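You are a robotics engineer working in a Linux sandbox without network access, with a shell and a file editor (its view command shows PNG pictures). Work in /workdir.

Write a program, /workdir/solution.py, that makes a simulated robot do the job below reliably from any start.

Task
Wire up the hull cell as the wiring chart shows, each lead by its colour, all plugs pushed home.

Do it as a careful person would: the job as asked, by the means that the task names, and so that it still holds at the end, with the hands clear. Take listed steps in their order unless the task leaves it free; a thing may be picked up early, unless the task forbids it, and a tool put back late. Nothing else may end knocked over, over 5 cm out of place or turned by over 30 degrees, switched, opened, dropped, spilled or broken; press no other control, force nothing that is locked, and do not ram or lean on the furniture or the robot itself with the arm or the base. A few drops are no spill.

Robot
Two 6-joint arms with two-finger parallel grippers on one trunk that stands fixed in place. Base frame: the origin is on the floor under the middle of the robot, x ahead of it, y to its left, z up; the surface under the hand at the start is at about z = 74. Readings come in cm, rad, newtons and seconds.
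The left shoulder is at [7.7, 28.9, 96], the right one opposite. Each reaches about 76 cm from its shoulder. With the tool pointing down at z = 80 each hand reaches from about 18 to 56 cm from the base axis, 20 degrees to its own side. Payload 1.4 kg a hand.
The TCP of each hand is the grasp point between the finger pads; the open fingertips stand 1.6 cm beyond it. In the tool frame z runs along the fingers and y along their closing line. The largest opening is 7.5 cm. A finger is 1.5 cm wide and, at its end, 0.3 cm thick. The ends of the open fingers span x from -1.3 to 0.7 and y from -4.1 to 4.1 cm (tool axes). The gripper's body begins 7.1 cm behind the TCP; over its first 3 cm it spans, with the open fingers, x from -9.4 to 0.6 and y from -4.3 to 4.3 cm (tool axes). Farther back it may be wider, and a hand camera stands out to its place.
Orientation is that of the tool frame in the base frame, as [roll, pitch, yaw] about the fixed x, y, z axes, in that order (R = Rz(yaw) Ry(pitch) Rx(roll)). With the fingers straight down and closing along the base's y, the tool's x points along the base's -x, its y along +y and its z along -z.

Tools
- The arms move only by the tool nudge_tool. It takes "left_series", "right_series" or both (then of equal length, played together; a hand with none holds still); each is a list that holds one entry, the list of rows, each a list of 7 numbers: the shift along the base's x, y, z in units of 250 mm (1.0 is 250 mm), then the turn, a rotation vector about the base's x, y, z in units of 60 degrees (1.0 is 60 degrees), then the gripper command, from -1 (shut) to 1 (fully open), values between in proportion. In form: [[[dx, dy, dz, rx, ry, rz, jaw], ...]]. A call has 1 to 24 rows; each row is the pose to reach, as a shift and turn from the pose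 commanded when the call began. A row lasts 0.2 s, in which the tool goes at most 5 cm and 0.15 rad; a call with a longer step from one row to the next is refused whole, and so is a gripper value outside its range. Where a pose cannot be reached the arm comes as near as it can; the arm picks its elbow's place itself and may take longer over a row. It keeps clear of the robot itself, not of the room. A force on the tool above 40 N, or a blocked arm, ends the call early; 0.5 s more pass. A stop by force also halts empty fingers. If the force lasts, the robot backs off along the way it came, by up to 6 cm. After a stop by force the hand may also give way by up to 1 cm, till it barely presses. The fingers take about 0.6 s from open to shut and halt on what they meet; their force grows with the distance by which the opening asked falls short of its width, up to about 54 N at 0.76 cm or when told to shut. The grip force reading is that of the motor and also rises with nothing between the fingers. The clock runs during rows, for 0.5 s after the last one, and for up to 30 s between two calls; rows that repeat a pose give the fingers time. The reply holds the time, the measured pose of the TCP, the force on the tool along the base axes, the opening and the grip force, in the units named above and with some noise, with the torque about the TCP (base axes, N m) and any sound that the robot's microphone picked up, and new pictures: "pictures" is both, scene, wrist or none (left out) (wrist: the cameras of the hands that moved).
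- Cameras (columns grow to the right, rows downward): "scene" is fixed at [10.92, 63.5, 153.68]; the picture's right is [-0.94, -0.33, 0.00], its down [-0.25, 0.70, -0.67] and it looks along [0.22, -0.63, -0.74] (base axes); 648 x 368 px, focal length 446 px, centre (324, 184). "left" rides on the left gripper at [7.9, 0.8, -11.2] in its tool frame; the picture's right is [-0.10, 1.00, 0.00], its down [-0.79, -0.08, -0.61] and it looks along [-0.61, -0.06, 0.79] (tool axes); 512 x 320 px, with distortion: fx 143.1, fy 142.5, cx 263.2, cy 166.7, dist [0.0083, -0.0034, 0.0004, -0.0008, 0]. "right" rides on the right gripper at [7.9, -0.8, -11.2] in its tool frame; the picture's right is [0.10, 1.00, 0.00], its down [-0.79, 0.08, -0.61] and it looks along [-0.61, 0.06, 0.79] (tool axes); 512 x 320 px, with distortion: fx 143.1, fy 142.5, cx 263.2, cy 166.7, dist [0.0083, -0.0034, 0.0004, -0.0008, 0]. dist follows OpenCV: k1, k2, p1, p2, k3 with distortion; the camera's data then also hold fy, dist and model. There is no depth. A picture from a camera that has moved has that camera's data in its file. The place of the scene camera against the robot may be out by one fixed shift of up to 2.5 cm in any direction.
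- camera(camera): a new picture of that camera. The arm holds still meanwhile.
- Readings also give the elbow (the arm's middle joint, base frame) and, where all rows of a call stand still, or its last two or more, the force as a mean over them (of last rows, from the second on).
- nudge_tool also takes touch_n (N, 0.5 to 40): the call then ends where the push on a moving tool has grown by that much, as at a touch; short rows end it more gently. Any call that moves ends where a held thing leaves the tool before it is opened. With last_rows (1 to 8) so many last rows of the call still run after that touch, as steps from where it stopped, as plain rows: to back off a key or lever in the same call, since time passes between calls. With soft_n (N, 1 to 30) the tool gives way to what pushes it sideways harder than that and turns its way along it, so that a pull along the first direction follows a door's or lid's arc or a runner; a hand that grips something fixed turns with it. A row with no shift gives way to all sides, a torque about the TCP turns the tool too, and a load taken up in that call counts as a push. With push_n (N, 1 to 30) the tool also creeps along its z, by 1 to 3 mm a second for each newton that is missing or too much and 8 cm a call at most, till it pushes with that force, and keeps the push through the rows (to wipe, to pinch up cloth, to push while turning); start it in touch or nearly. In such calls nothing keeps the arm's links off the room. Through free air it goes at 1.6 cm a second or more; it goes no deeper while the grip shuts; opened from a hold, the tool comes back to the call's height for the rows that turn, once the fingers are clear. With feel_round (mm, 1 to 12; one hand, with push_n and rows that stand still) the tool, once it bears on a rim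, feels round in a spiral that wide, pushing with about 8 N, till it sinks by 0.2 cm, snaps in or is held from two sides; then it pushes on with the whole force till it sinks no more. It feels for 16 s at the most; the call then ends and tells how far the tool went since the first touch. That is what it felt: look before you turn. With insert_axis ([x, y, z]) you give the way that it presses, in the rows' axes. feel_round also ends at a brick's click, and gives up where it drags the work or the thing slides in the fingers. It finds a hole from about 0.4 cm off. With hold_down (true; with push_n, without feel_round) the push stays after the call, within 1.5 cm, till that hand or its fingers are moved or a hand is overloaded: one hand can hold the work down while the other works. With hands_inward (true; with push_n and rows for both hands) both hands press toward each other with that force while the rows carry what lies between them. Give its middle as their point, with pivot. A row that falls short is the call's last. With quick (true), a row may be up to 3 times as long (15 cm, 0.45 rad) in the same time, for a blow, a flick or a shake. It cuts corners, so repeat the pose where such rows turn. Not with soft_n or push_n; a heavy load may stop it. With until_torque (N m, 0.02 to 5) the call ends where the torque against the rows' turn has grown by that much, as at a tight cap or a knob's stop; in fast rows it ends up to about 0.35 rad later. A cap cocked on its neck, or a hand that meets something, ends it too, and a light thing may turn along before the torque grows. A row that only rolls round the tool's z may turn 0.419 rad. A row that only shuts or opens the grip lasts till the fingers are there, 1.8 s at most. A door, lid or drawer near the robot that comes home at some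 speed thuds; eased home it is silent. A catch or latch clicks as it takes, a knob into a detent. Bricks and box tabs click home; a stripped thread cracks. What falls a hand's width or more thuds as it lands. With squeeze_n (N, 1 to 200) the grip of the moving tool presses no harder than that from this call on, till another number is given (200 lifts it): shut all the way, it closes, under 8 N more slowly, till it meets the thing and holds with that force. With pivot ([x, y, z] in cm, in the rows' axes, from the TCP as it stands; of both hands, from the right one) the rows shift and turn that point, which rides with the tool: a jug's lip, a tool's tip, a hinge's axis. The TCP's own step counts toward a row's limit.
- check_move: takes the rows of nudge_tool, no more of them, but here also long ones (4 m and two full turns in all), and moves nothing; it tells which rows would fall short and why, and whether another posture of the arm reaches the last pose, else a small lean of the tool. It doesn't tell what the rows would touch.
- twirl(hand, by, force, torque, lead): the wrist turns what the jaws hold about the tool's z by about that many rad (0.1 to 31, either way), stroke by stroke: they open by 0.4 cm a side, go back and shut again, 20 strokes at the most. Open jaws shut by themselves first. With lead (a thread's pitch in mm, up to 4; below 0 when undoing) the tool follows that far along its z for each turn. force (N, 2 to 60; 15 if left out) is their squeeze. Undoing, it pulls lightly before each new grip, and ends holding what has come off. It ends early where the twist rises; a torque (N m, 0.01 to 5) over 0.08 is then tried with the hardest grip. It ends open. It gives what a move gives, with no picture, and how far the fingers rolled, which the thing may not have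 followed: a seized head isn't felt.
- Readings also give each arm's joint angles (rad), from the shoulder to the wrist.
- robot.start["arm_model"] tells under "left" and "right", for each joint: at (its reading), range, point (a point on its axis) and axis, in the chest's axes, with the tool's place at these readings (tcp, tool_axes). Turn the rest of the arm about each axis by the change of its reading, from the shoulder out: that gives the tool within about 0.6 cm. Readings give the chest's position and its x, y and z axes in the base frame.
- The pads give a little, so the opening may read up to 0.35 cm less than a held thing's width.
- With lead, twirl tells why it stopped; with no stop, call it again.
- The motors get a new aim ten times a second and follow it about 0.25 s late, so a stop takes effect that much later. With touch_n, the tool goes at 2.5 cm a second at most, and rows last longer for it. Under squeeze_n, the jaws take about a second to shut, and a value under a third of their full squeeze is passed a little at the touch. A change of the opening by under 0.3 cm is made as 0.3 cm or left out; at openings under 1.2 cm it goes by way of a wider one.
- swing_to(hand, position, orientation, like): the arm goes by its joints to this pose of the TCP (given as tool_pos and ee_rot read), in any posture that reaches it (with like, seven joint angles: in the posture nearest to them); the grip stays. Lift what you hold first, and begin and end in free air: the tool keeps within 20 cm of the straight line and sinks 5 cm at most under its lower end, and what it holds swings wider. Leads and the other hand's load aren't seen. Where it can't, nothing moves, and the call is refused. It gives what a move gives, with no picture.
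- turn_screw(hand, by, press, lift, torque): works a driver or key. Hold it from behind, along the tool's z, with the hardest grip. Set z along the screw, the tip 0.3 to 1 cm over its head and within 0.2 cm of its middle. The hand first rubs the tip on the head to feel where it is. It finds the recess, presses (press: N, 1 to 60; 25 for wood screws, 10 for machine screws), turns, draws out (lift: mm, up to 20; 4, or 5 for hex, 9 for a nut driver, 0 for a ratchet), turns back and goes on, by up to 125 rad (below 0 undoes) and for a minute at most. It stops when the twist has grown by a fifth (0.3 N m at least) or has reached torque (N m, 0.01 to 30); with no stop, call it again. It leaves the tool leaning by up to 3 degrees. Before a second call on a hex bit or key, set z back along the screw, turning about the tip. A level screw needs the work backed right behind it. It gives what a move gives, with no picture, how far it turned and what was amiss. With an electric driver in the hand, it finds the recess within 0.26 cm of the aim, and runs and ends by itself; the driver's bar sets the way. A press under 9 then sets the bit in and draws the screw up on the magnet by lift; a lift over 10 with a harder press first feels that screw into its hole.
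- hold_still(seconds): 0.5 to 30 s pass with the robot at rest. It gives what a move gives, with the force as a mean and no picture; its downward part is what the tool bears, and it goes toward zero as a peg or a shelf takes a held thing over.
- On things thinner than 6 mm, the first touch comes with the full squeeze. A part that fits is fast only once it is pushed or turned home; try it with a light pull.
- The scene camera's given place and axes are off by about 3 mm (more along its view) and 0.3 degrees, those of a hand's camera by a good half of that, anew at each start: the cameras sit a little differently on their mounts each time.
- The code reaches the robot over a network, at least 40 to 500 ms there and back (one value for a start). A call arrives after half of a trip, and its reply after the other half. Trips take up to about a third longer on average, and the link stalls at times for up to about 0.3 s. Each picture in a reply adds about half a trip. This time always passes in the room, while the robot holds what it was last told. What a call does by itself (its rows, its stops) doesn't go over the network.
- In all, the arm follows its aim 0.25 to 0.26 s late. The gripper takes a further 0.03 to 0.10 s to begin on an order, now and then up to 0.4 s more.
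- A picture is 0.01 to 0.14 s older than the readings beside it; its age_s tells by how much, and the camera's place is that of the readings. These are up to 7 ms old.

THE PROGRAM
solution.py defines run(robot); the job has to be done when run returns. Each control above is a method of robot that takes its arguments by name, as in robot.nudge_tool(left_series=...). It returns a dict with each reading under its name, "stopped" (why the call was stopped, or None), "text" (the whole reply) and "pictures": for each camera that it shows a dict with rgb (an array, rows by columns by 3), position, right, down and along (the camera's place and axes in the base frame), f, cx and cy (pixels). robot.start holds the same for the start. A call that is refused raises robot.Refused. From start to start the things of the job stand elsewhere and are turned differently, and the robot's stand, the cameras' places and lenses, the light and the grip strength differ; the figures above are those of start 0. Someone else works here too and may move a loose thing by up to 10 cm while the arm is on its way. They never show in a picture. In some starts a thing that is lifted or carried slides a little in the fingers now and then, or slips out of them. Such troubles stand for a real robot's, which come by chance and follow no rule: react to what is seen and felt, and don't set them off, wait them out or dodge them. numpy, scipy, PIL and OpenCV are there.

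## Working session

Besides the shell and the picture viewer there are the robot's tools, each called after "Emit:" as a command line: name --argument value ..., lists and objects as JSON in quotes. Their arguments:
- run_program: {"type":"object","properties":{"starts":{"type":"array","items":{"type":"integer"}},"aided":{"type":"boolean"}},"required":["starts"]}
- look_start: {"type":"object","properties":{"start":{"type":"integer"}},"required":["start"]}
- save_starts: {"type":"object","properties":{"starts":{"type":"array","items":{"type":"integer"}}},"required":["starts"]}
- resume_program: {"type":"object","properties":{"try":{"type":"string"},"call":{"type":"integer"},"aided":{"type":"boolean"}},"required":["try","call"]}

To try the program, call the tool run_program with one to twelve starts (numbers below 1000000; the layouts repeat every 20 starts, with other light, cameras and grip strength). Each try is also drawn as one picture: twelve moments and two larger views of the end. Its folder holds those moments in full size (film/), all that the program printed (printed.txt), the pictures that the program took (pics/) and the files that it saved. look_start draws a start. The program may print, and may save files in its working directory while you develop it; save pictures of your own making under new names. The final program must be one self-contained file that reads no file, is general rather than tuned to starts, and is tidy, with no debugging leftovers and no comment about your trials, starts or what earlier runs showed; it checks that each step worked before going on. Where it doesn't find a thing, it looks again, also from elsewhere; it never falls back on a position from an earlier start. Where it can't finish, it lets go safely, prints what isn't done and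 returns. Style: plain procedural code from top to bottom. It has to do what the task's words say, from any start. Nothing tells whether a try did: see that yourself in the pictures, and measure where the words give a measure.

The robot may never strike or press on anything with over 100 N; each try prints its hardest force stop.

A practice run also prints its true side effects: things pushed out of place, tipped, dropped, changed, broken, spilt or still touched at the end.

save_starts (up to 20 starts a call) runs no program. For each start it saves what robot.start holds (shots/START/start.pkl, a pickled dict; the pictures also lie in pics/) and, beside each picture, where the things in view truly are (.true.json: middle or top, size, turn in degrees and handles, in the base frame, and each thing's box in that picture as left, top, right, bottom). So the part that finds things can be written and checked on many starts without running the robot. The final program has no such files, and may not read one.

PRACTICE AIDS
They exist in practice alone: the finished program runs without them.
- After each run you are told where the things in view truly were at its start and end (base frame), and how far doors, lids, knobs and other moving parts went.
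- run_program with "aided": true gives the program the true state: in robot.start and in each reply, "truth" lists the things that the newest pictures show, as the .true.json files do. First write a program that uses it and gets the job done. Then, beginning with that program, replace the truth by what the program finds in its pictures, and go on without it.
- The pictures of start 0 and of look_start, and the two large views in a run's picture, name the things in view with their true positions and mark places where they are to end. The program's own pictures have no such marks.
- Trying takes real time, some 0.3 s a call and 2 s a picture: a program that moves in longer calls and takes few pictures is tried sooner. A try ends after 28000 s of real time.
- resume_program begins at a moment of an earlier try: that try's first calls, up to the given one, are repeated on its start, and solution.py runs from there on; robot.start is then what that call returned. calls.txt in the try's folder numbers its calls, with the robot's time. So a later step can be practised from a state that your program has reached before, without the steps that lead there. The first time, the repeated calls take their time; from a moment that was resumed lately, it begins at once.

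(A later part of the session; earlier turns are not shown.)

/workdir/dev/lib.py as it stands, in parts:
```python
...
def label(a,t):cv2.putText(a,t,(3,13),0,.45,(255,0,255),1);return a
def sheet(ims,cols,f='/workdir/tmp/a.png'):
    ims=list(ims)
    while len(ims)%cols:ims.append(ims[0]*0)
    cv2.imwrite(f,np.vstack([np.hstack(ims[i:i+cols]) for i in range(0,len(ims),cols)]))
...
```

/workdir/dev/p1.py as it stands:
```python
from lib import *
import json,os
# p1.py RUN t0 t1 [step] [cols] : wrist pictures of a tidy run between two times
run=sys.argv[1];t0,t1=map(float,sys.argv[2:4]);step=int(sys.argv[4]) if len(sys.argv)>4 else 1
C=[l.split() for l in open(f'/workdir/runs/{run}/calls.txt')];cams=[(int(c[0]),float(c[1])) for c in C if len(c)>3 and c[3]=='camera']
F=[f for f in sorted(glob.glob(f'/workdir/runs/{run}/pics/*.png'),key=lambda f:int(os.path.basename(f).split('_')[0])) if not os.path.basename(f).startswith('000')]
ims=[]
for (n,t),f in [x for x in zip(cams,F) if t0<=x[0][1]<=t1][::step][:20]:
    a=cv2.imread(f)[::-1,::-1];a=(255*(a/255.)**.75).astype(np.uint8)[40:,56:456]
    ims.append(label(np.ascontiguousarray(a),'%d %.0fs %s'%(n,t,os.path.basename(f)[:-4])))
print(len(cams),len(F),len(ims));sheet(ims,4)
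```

View /workdir/tmp/a.png

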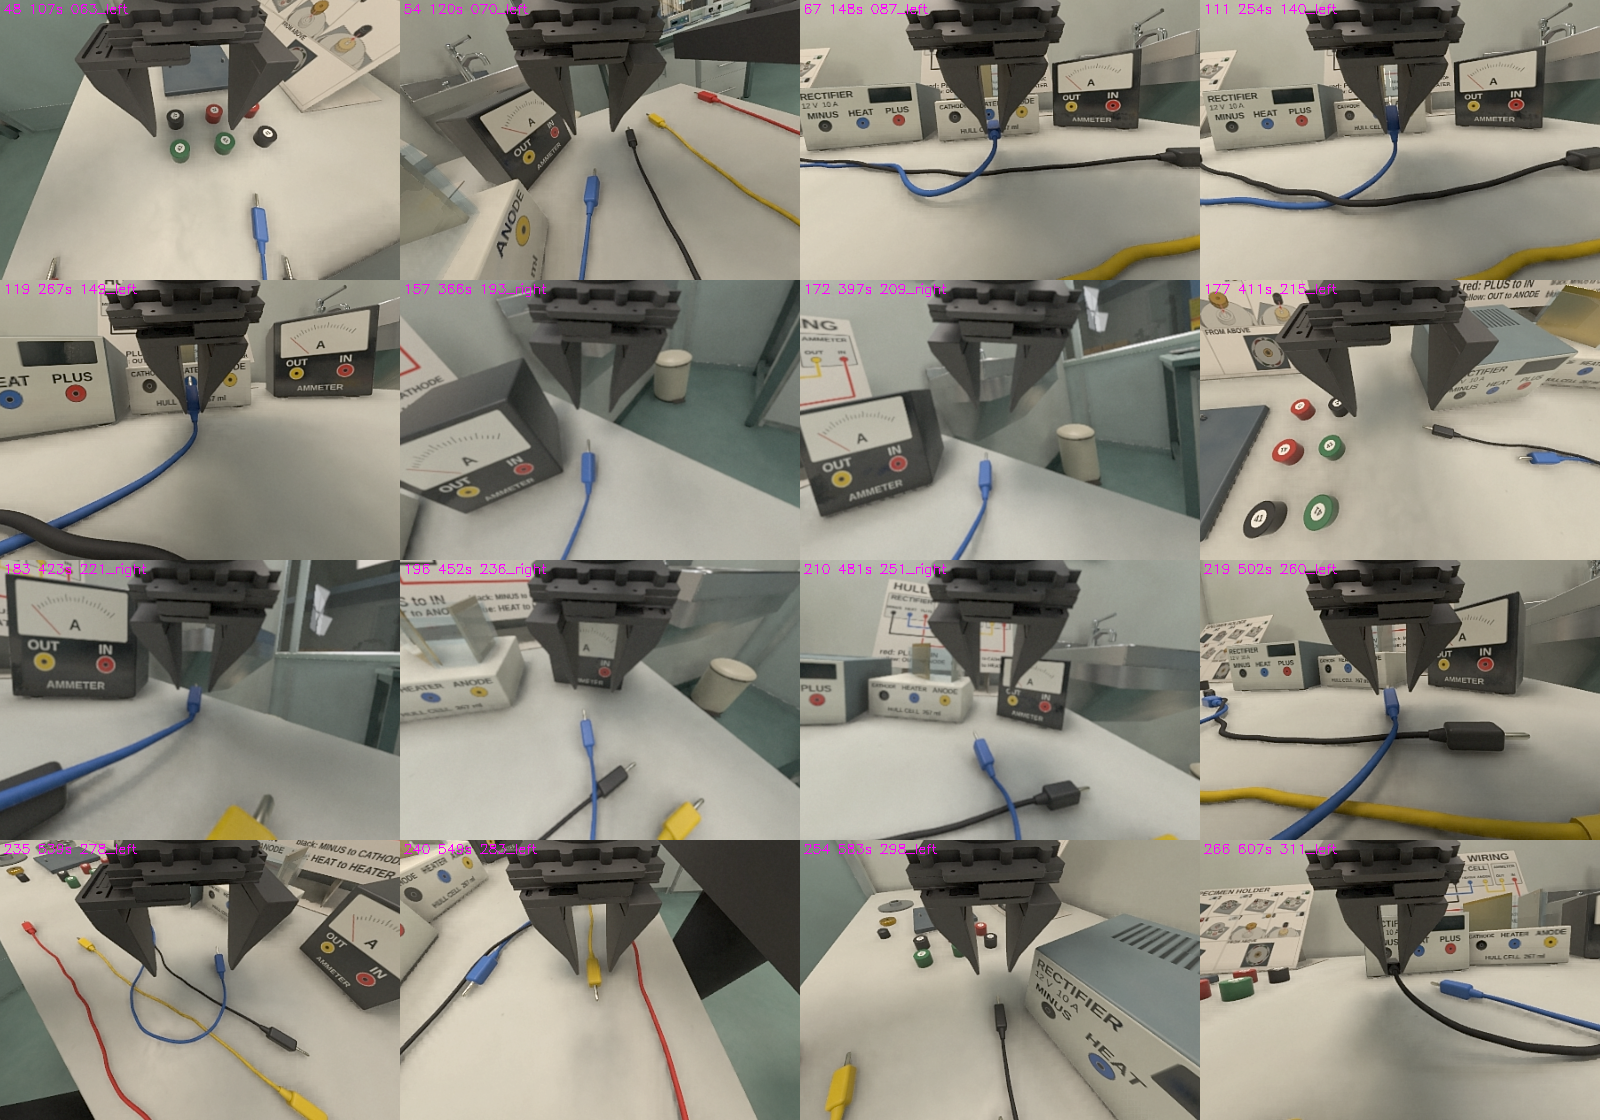

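```bash
cd /workdir && sed -n 54,160p runs/049_start112/calls.txt | awk '{printf "%s:%s:%s  ", $1,$2,substr($4,1,3)}'; echo; ls runs/049_start112/pics/*.png | sed -n 24,42p; cat > dev/p3.py <<'EOF'
from lib import *
import os
# p3.py RUN n... : wrist pictures at twice the size (by picture number)
run=sys.argv[1];ims=[]
for n in sys.argv[2:]:
    f=glob.glob(f'/workdir/runs/{run}/pics/{int(n):03d}_*.png')[0]
    a=cv2.imread(f)[::-1,::-1];a=(255*(a/255.)**.7).astype(np.uint8)[90:250,160:340]
    ims.append(label(cv2.resize(a,None,fx=3,fy=3,interpolation=cv2.INTER_CUBIC),os.path.basename(f)[:-4]))
sheet(ims,3)
EOF
```

```text
54:120.0:cam  55:122.5:nud  56:123.7:nud  57:123.8:cam  58:128.1:nud  59:131.7:nud  60:136.1:nud  61:138.7:nud  62:139.9:nud  63:141.6:nud  64:145.8:nud  65:147.0:nud  66:148.0:nud  67:148.2:cam  68:149.9:nud  69:151.4:nud  70:155.0:nud  71:155.1:cam  72:159.6:nud  73:163.2:nud  74:166.6:nud  75:170.0:nud  76:172.6:nud  77:176.1:nud  78:178.7:nud  79:182.1:nud  80:184.7:nud  81:187.0:nud  82:189.2:nud  83:191.4:nud  84:194.1:nud  85:196.3:nud  86:198.7:nud  87:200.9:nud  88:203.3:nud  89:205.6:nud  90:208.2:nud  91:210.4:nud  92:213.1:nud  93:215.5:nud  94:217.9:nud  95:220.1:nud  96:222.8:nud  97:225.0:nud  98:227.6:nud  99:230.1:nud  100:232.5:nud  101:234.9:nud  102:237.4:nud  103:239.8:nud  104:242.4:nud  105:244.8:nud  106:247.3:nud  107:249.7:nud  108:251.3:nud  109:252.5:nud  110:253.6:nud  111:253.7:cam  112:256.8:nud  113:257.8:nud  114:257.9:cam  115:260.2:nud  116:261.5:nud  117:262.9:nud  118:266.5:nud  119:266.6:cam  120:271.0:nud  121:274.7:nud  122:278.2:nud  123:281.6:nud  124:284.2:nud  125:286.5:nud  126:288.7:nud  127:290.9:nud  128:293.4:nud  129:295.6:nud  130:298.0:nud  131:300.2:nud  132:302.6:nud  133:304.9:nud  134:307.3:nud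  135:309.6:nud  136:312.2:nud  137:314.4:nud  138:317.0:nud  139:319.2:nud  140:321.9:nud  141:324.1:nud  142:326.3:nud  143:328.8:nud  144:331.2:nud  145:332.6:nud  146:338.7:nud  147:340.6:nud  148:341.8:nud  149:346.2:nud  150:347.6:nud  151:349.2:nud  152:350.6:hol  153:350.8:cam  154:357.6:nud  155:362.6:nud  156:366.2:nud  157:366.4:cam  158:368.7:nud  159:370.0:nud  160:370.1:cam  
runs/049_start112/pics/070_left.png
runs/049_start112/pics/074_left.png
runs/049_start112/pics/087_left.png
runs/049_start112/pics/092_left.png
runs/049_start112/pics/140_left.png
runs/049_start112/pics/144_left.png
runs/049_start112/pics/149_left.png
runs/049_start112/pics/188_left.png
runs/049_start112/pics/193_right.png
runs/049_start112/pics/196_right.png
runs/049_start112/pics/209_right.png
runs/049_start112/pics/213_left.png
runs/049_start112/pics/215_left.png
runs/049_start112/pics/218_right.png
runs/049_start112/pics/221_right.png
runs/049_start112/pics/233_right.png
runs/049_start112/pics/236_right.png
runs/049_start112/pics/239_right.png
runs/049_start112/pics/251_right.png
```

```bash
cd /workdir && PYTHONPATH=dev:$PYTHONPATH python dev/p3.py 049_start112 74 87 92 140 144 149
```

```text
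(no output)
```

View /workdir/tmp/a.png

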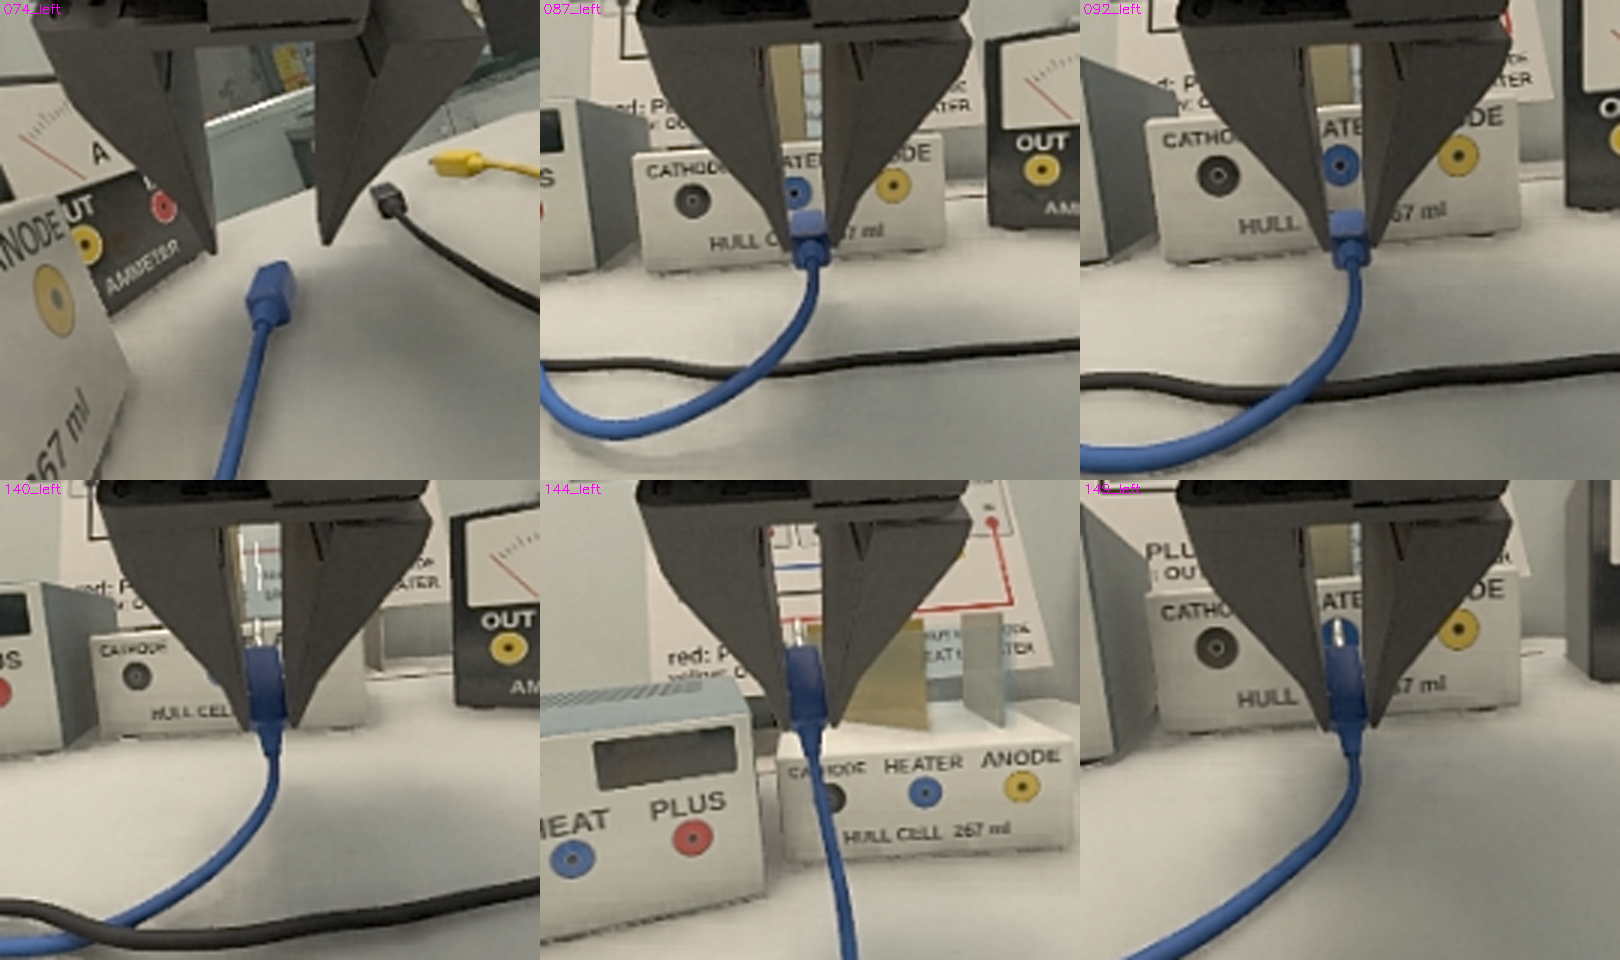

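```bash
cd /workdir && PYTHONPATH=dev:$PYTHONPATH python dev/p1.py 049_start112 610 1300 3 && cp tmp/a.png tmp/b.png && PYTHONPATH=dev:$PYTHONPATH python dev/p1.py 049_start112 1300 2110 4
```

```text
172 172 15
172 172 20
```

View /workdir/tmp/b.png

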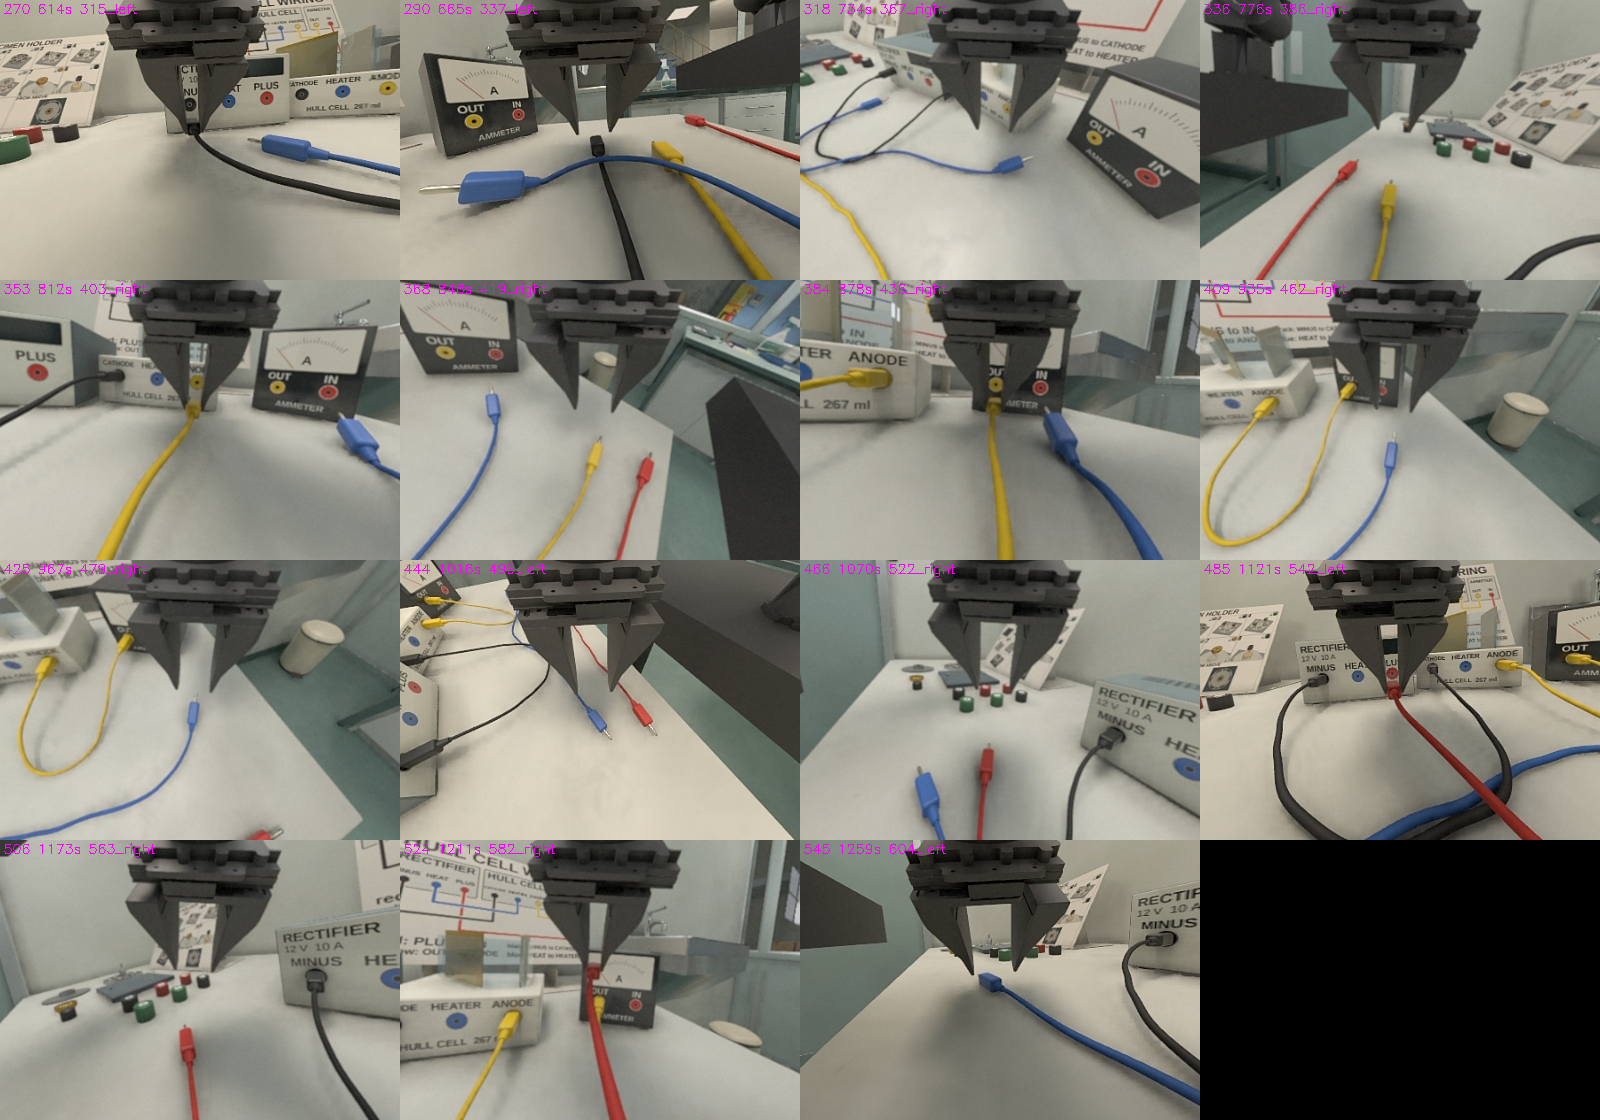

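View /workdir/tmp/a.png

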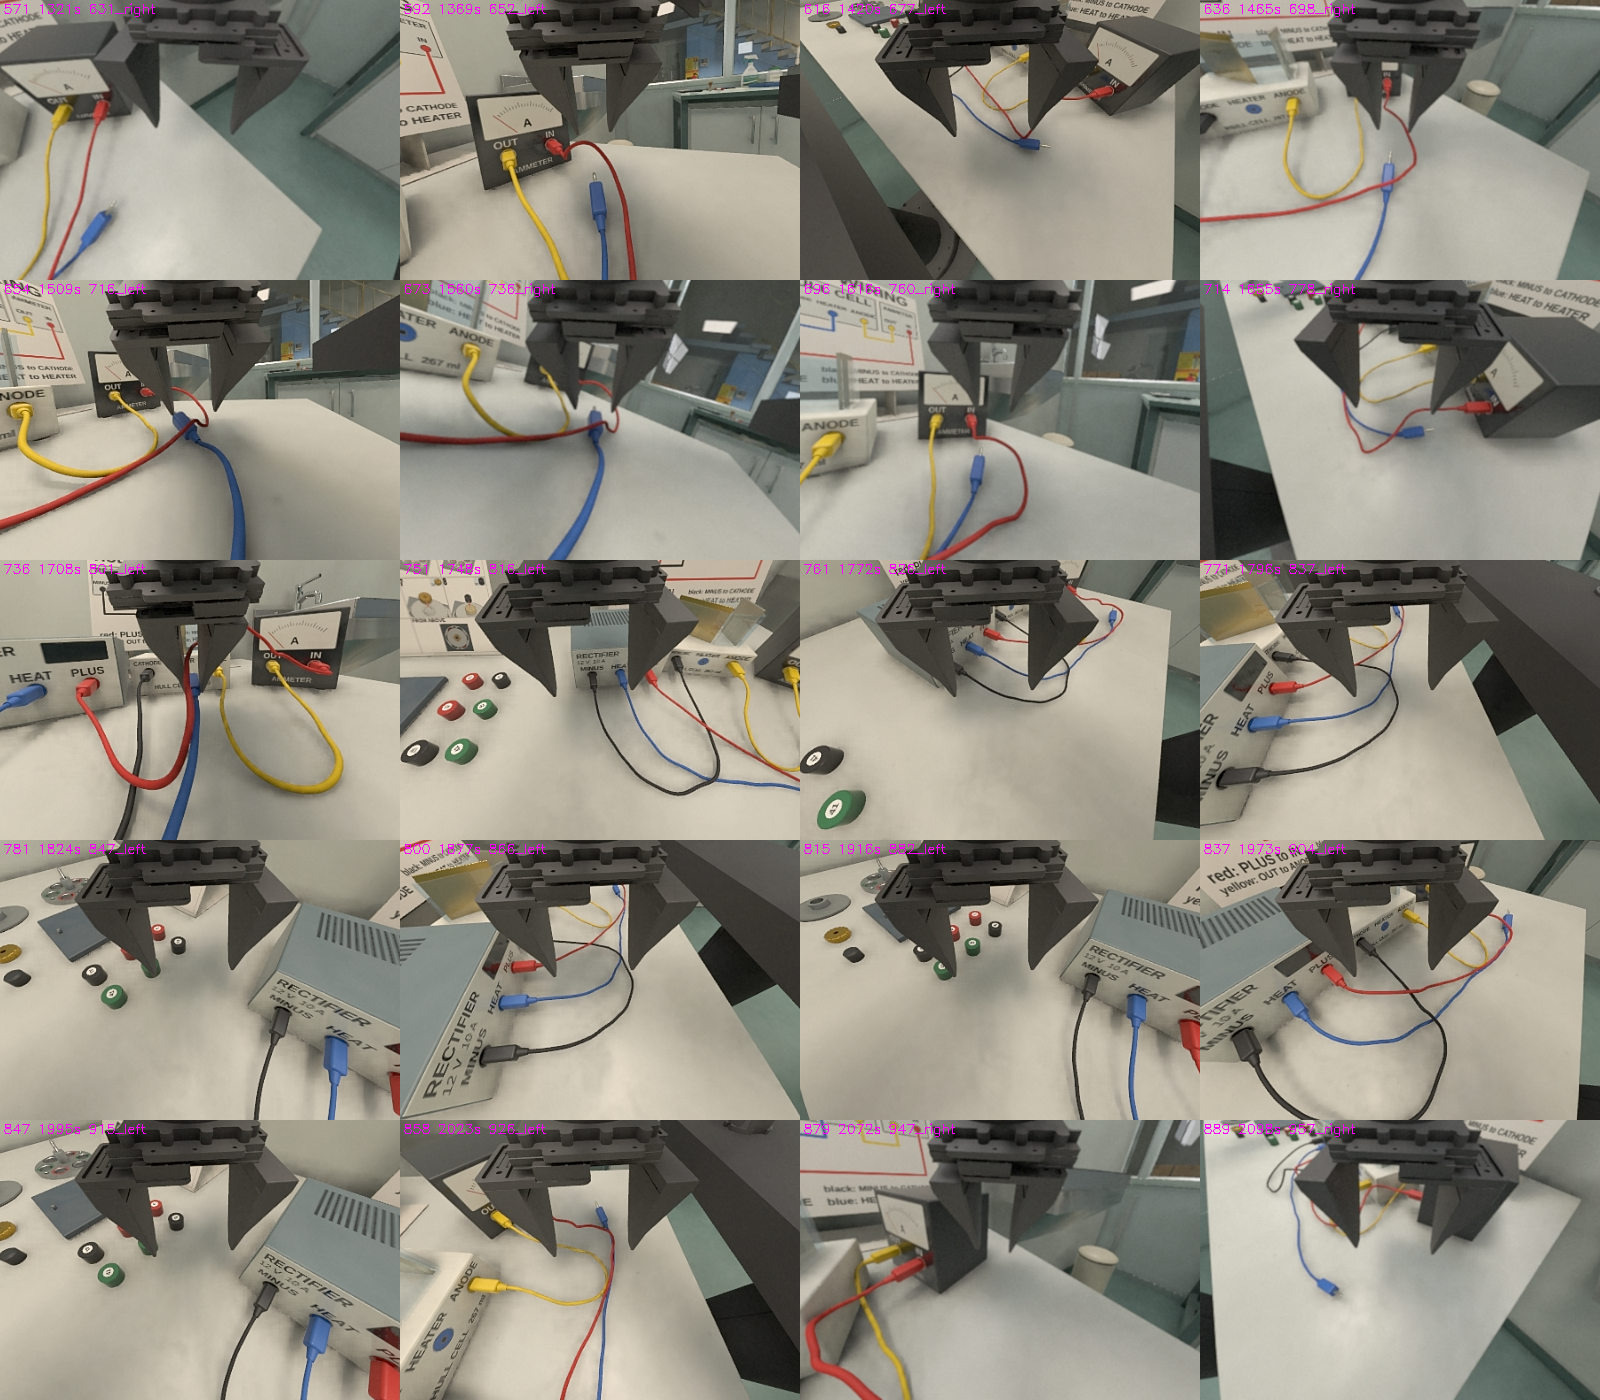

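```bash
cd /workdir && cat mk.sh dev/full.py dev/dbg.py | head -150; cat dev/k.sh dev/n.sh; ./mk.sh full; python -c "import ast;ast.parse(open('solution.py').read())"
```

```text
#!/bin/bash
cd /workdir; cat parts/[a-y]_*.py dev/dbg.py dev/$1.py > solution.py; python -m py_compile solution.py

_see = see_held
def see_held(job, view):
    held = job["arms"][view["hand"]]["held"]; fr = view["tool"] @ held["grip"]
    T = [t for t in LOG["views"][-1]["truth"] or [] if t["name"] == held["colour"] + " plug" and np.linalg.norm(t["centre"] - fr[:3, 3]) < 3]
    try: _see(job, view)
    finally: say("HELD", held["colour"], "true", [round(90 - t["tilt"] + np.arccos(-view["tool"][2, 2]) / DEG - 46) for t in T], "est", round(nose_down(inverse(usual_grip()) @ held["grip"]) / DEG), (inverse(usual_grip()) @ held["grip"])[:3, 3])
final_run = run
def run(robot):
    try: final_run(Spy(robot))
    except TimeUp: loud("time is up")
    except Exception: loud(traceback.format_exc()[-600:])
    finally: dump(); brief(LOG["job"])
# ---------------------------------------------------------------- debugging
import pickle, time, traceback, sys, copy
np.set_printoptions(precision=2, suppress=True, linewidth=220)
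LOG = {"f": None, "n": 0, "replies": [], "job": None, "marks": [], "views": [], "limit": 1700}
def fmt(a): return [("%.2f" % x if isinstance(x, (float, np.floating)) else x) for x in a]
def note(*a):
    if LOG["f"] is None: LOG["f"] = open("notes.txt", "w")
    print("[%d]" % LOG["n"], *fmt(a), file=LOG["f"], flush=True)
def say(*a): note("*", *a)
def loud(*a): say(*a); print("[%d]" % LOG["n"], *fmt(a))
def tell(job, step):
    g = step["grip"]; p = step["plug"]
    say("STEP", p["colour"], p["pose"][:2, 3], round(heading(p["pose"]) / DEG), step["hand"], step["socket"] or "shift", "skew/tilt/lean", [round(g[k] / DEG) for k in ("skew", "tilt", "lean")], "back" * g["back"], "high" * (g["high"] > 0), "clutter", clutter(job, p, g), "HOIST" * bool(step.get("hoist")), "cost", step["cost"], "share", p["share"], "r", round(p["range"]))
def slim(job):
    j = copy.deepcopy({k: v for k, v in job.items() if k not in ("robot", "reply", "loose", "decoys", "misses", "view", "views")})
    for k in ("loose", "decoys"): j[k] = [dict(p, view=p["view"]["n"]) for p in job[k]]
    j["misses"] = [dict(m, plug=dict(m["plug"], view=None)) for m in job["misses"]]
    return j
def mark(job, name):
    LOG["job"] = job
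    LOG["marks"].append((LOG["n"], name, slim(job))); note("mark", name, "cpu", round(time.process_time()))
    if name == "step" and job["reply"]["time"] > LOG["limit"] and len(job["plugged"]) < 8: raise TimeUp()
class TimeUp(Exception): pass
def seen(job, view):
    LOG["job"] = job
    view["n"] = LOG["n"]
    LOG["views"].append(dict({k: v for k, v in view.items() if k not in ("tone", "level", "bright", "green")}, job=slim(job), truth=LOG["replies"][-1][2].get("truth")))
class Spy:
    def __init__(self, robot): self.r = robot; self.start = robot.start; self.Refused = robot.Refused; LOG["replies"].append(("start", {}, dict(robot.start)))
    def __getattr__(self, name):
        def call(**kw):
            r = getattr(self.r, name)(**kw); LOG["n"] += 1
            LOG["replies"].append((name, kw, dict(r)))
            if name == "nudge_tool":
                h = "left" if "left_series" in kw else "right"
                note("   ", h[0], len(kw[h + "_series"][0]), "t", r["time"], r[h + "_tool_pos"], "F", r[h + "_ft_force"], "gap", r[h + "_finger_gap"], r[h + "_grip_force"], r["stopped"] or "", r.get("heard") or "")
            return r
        return call
def dump():
    pickle.dump([(a, b, {k: v for k, v in r.items() if k != "pictures" or a == "start"}) for a, b, r in LOG["replies"]], open("log.pkl", "wb"))
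    pickle.dump(LOG["marks"], open("marks.pkl", "wb")); pickle.dump(LOG["views"], open("views.pkl", "wb"))
def revive(job, v):
    w = new_view(job, v["hand"], v["lens"]); w.update({k: v[k] for k in v if k not in ("job",)}); return w
def restore(robot, run, call):
    import glob
    d = glob.glob(f"/workdir/runs/{run}")[0]
    job = [m[2] for m in pickle.load(open(d + "/marks.pkl", "rb")) if m[0] == call][-1]
    LOG["views"] = [v for v in pickle.load(open(d + "/views.pkl", "rb")) if v["n"] <= call]; V = {v["n"]: v for v in LOG["views"]}
    for p in job["loose"]: p["view"] = without_shadows(revive(job, V[p["view"]]))
    for p in job["decoys"]: p["view"] = {"n": 0}
    job["view"] = revive(job, LOG["views"][-1]); job["robot"] = Spy(robot); LOG["n"] = call; job.setdefault("sounds", []); job.setdefault("wedged", set()); job["views"] = []; job.setdefault("edges", [13, -55]); [l.setdefault(k, d) for l in job["leads"].values() for k, d in (("tugs", 0), ("caught", None), ("drawn", False), ("long_end", 39))]; [a.setdefault("stopped", False) for a in job["arms"].values()]; [a["held"].setdefault("tail", 0) for a in job["arms"].values() if a["held"]]
    if "left_tool_pos" in robot.start: take_in(job, robot.start)
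    return job
def brief(job):
    L = open("notes.txt").read().split("\n")
    loud("plugged", len(job["plugged"]), "steps", sum("gripped" in l for l in L), "cpu", round(time.process_time()), [l.split("TROUBLE ")[1][:28] for l in L if "TROUBLE" in l][:8])
#!/bin/bash
# k.sh RUN [from to] : key events
awk -v a=${2:-0} -v b=${3:-9999} '{n=substr($1,2)+0; if(n>=a&&n<=b)print}' /workdir/runs/$1/notes.txt | grep -E '\] \* (STEP|TUG|HOIST|CAUGHT|DRAWN|cord gripped|edges|moved|TROUBLE|search|snap|NO snap|checked|stock)|thud|pop|look_from' | sed -E 's/ +/ /g; s/skew.tilt.lean //; s/ clutter 0.00//; s/\* //; s/ t [0-9.]+//' | cut -c1-120
#!/bin/bash
# n.sh RUN from to
awk -v a=$2 -v b=$3 '{n=substr($1,2)+0; if(n>=a&&n<=b)print}' /workdir/runs/$1/notes.txt | grep -v -E "absorb|\] plug |\] search|\] mark|${4:-\] lag}" | sed -E 's/ +/ /g; s/ t [0-9.]+//; s/stopped in row/STOP/' | cut -c1-${5:-125}
```

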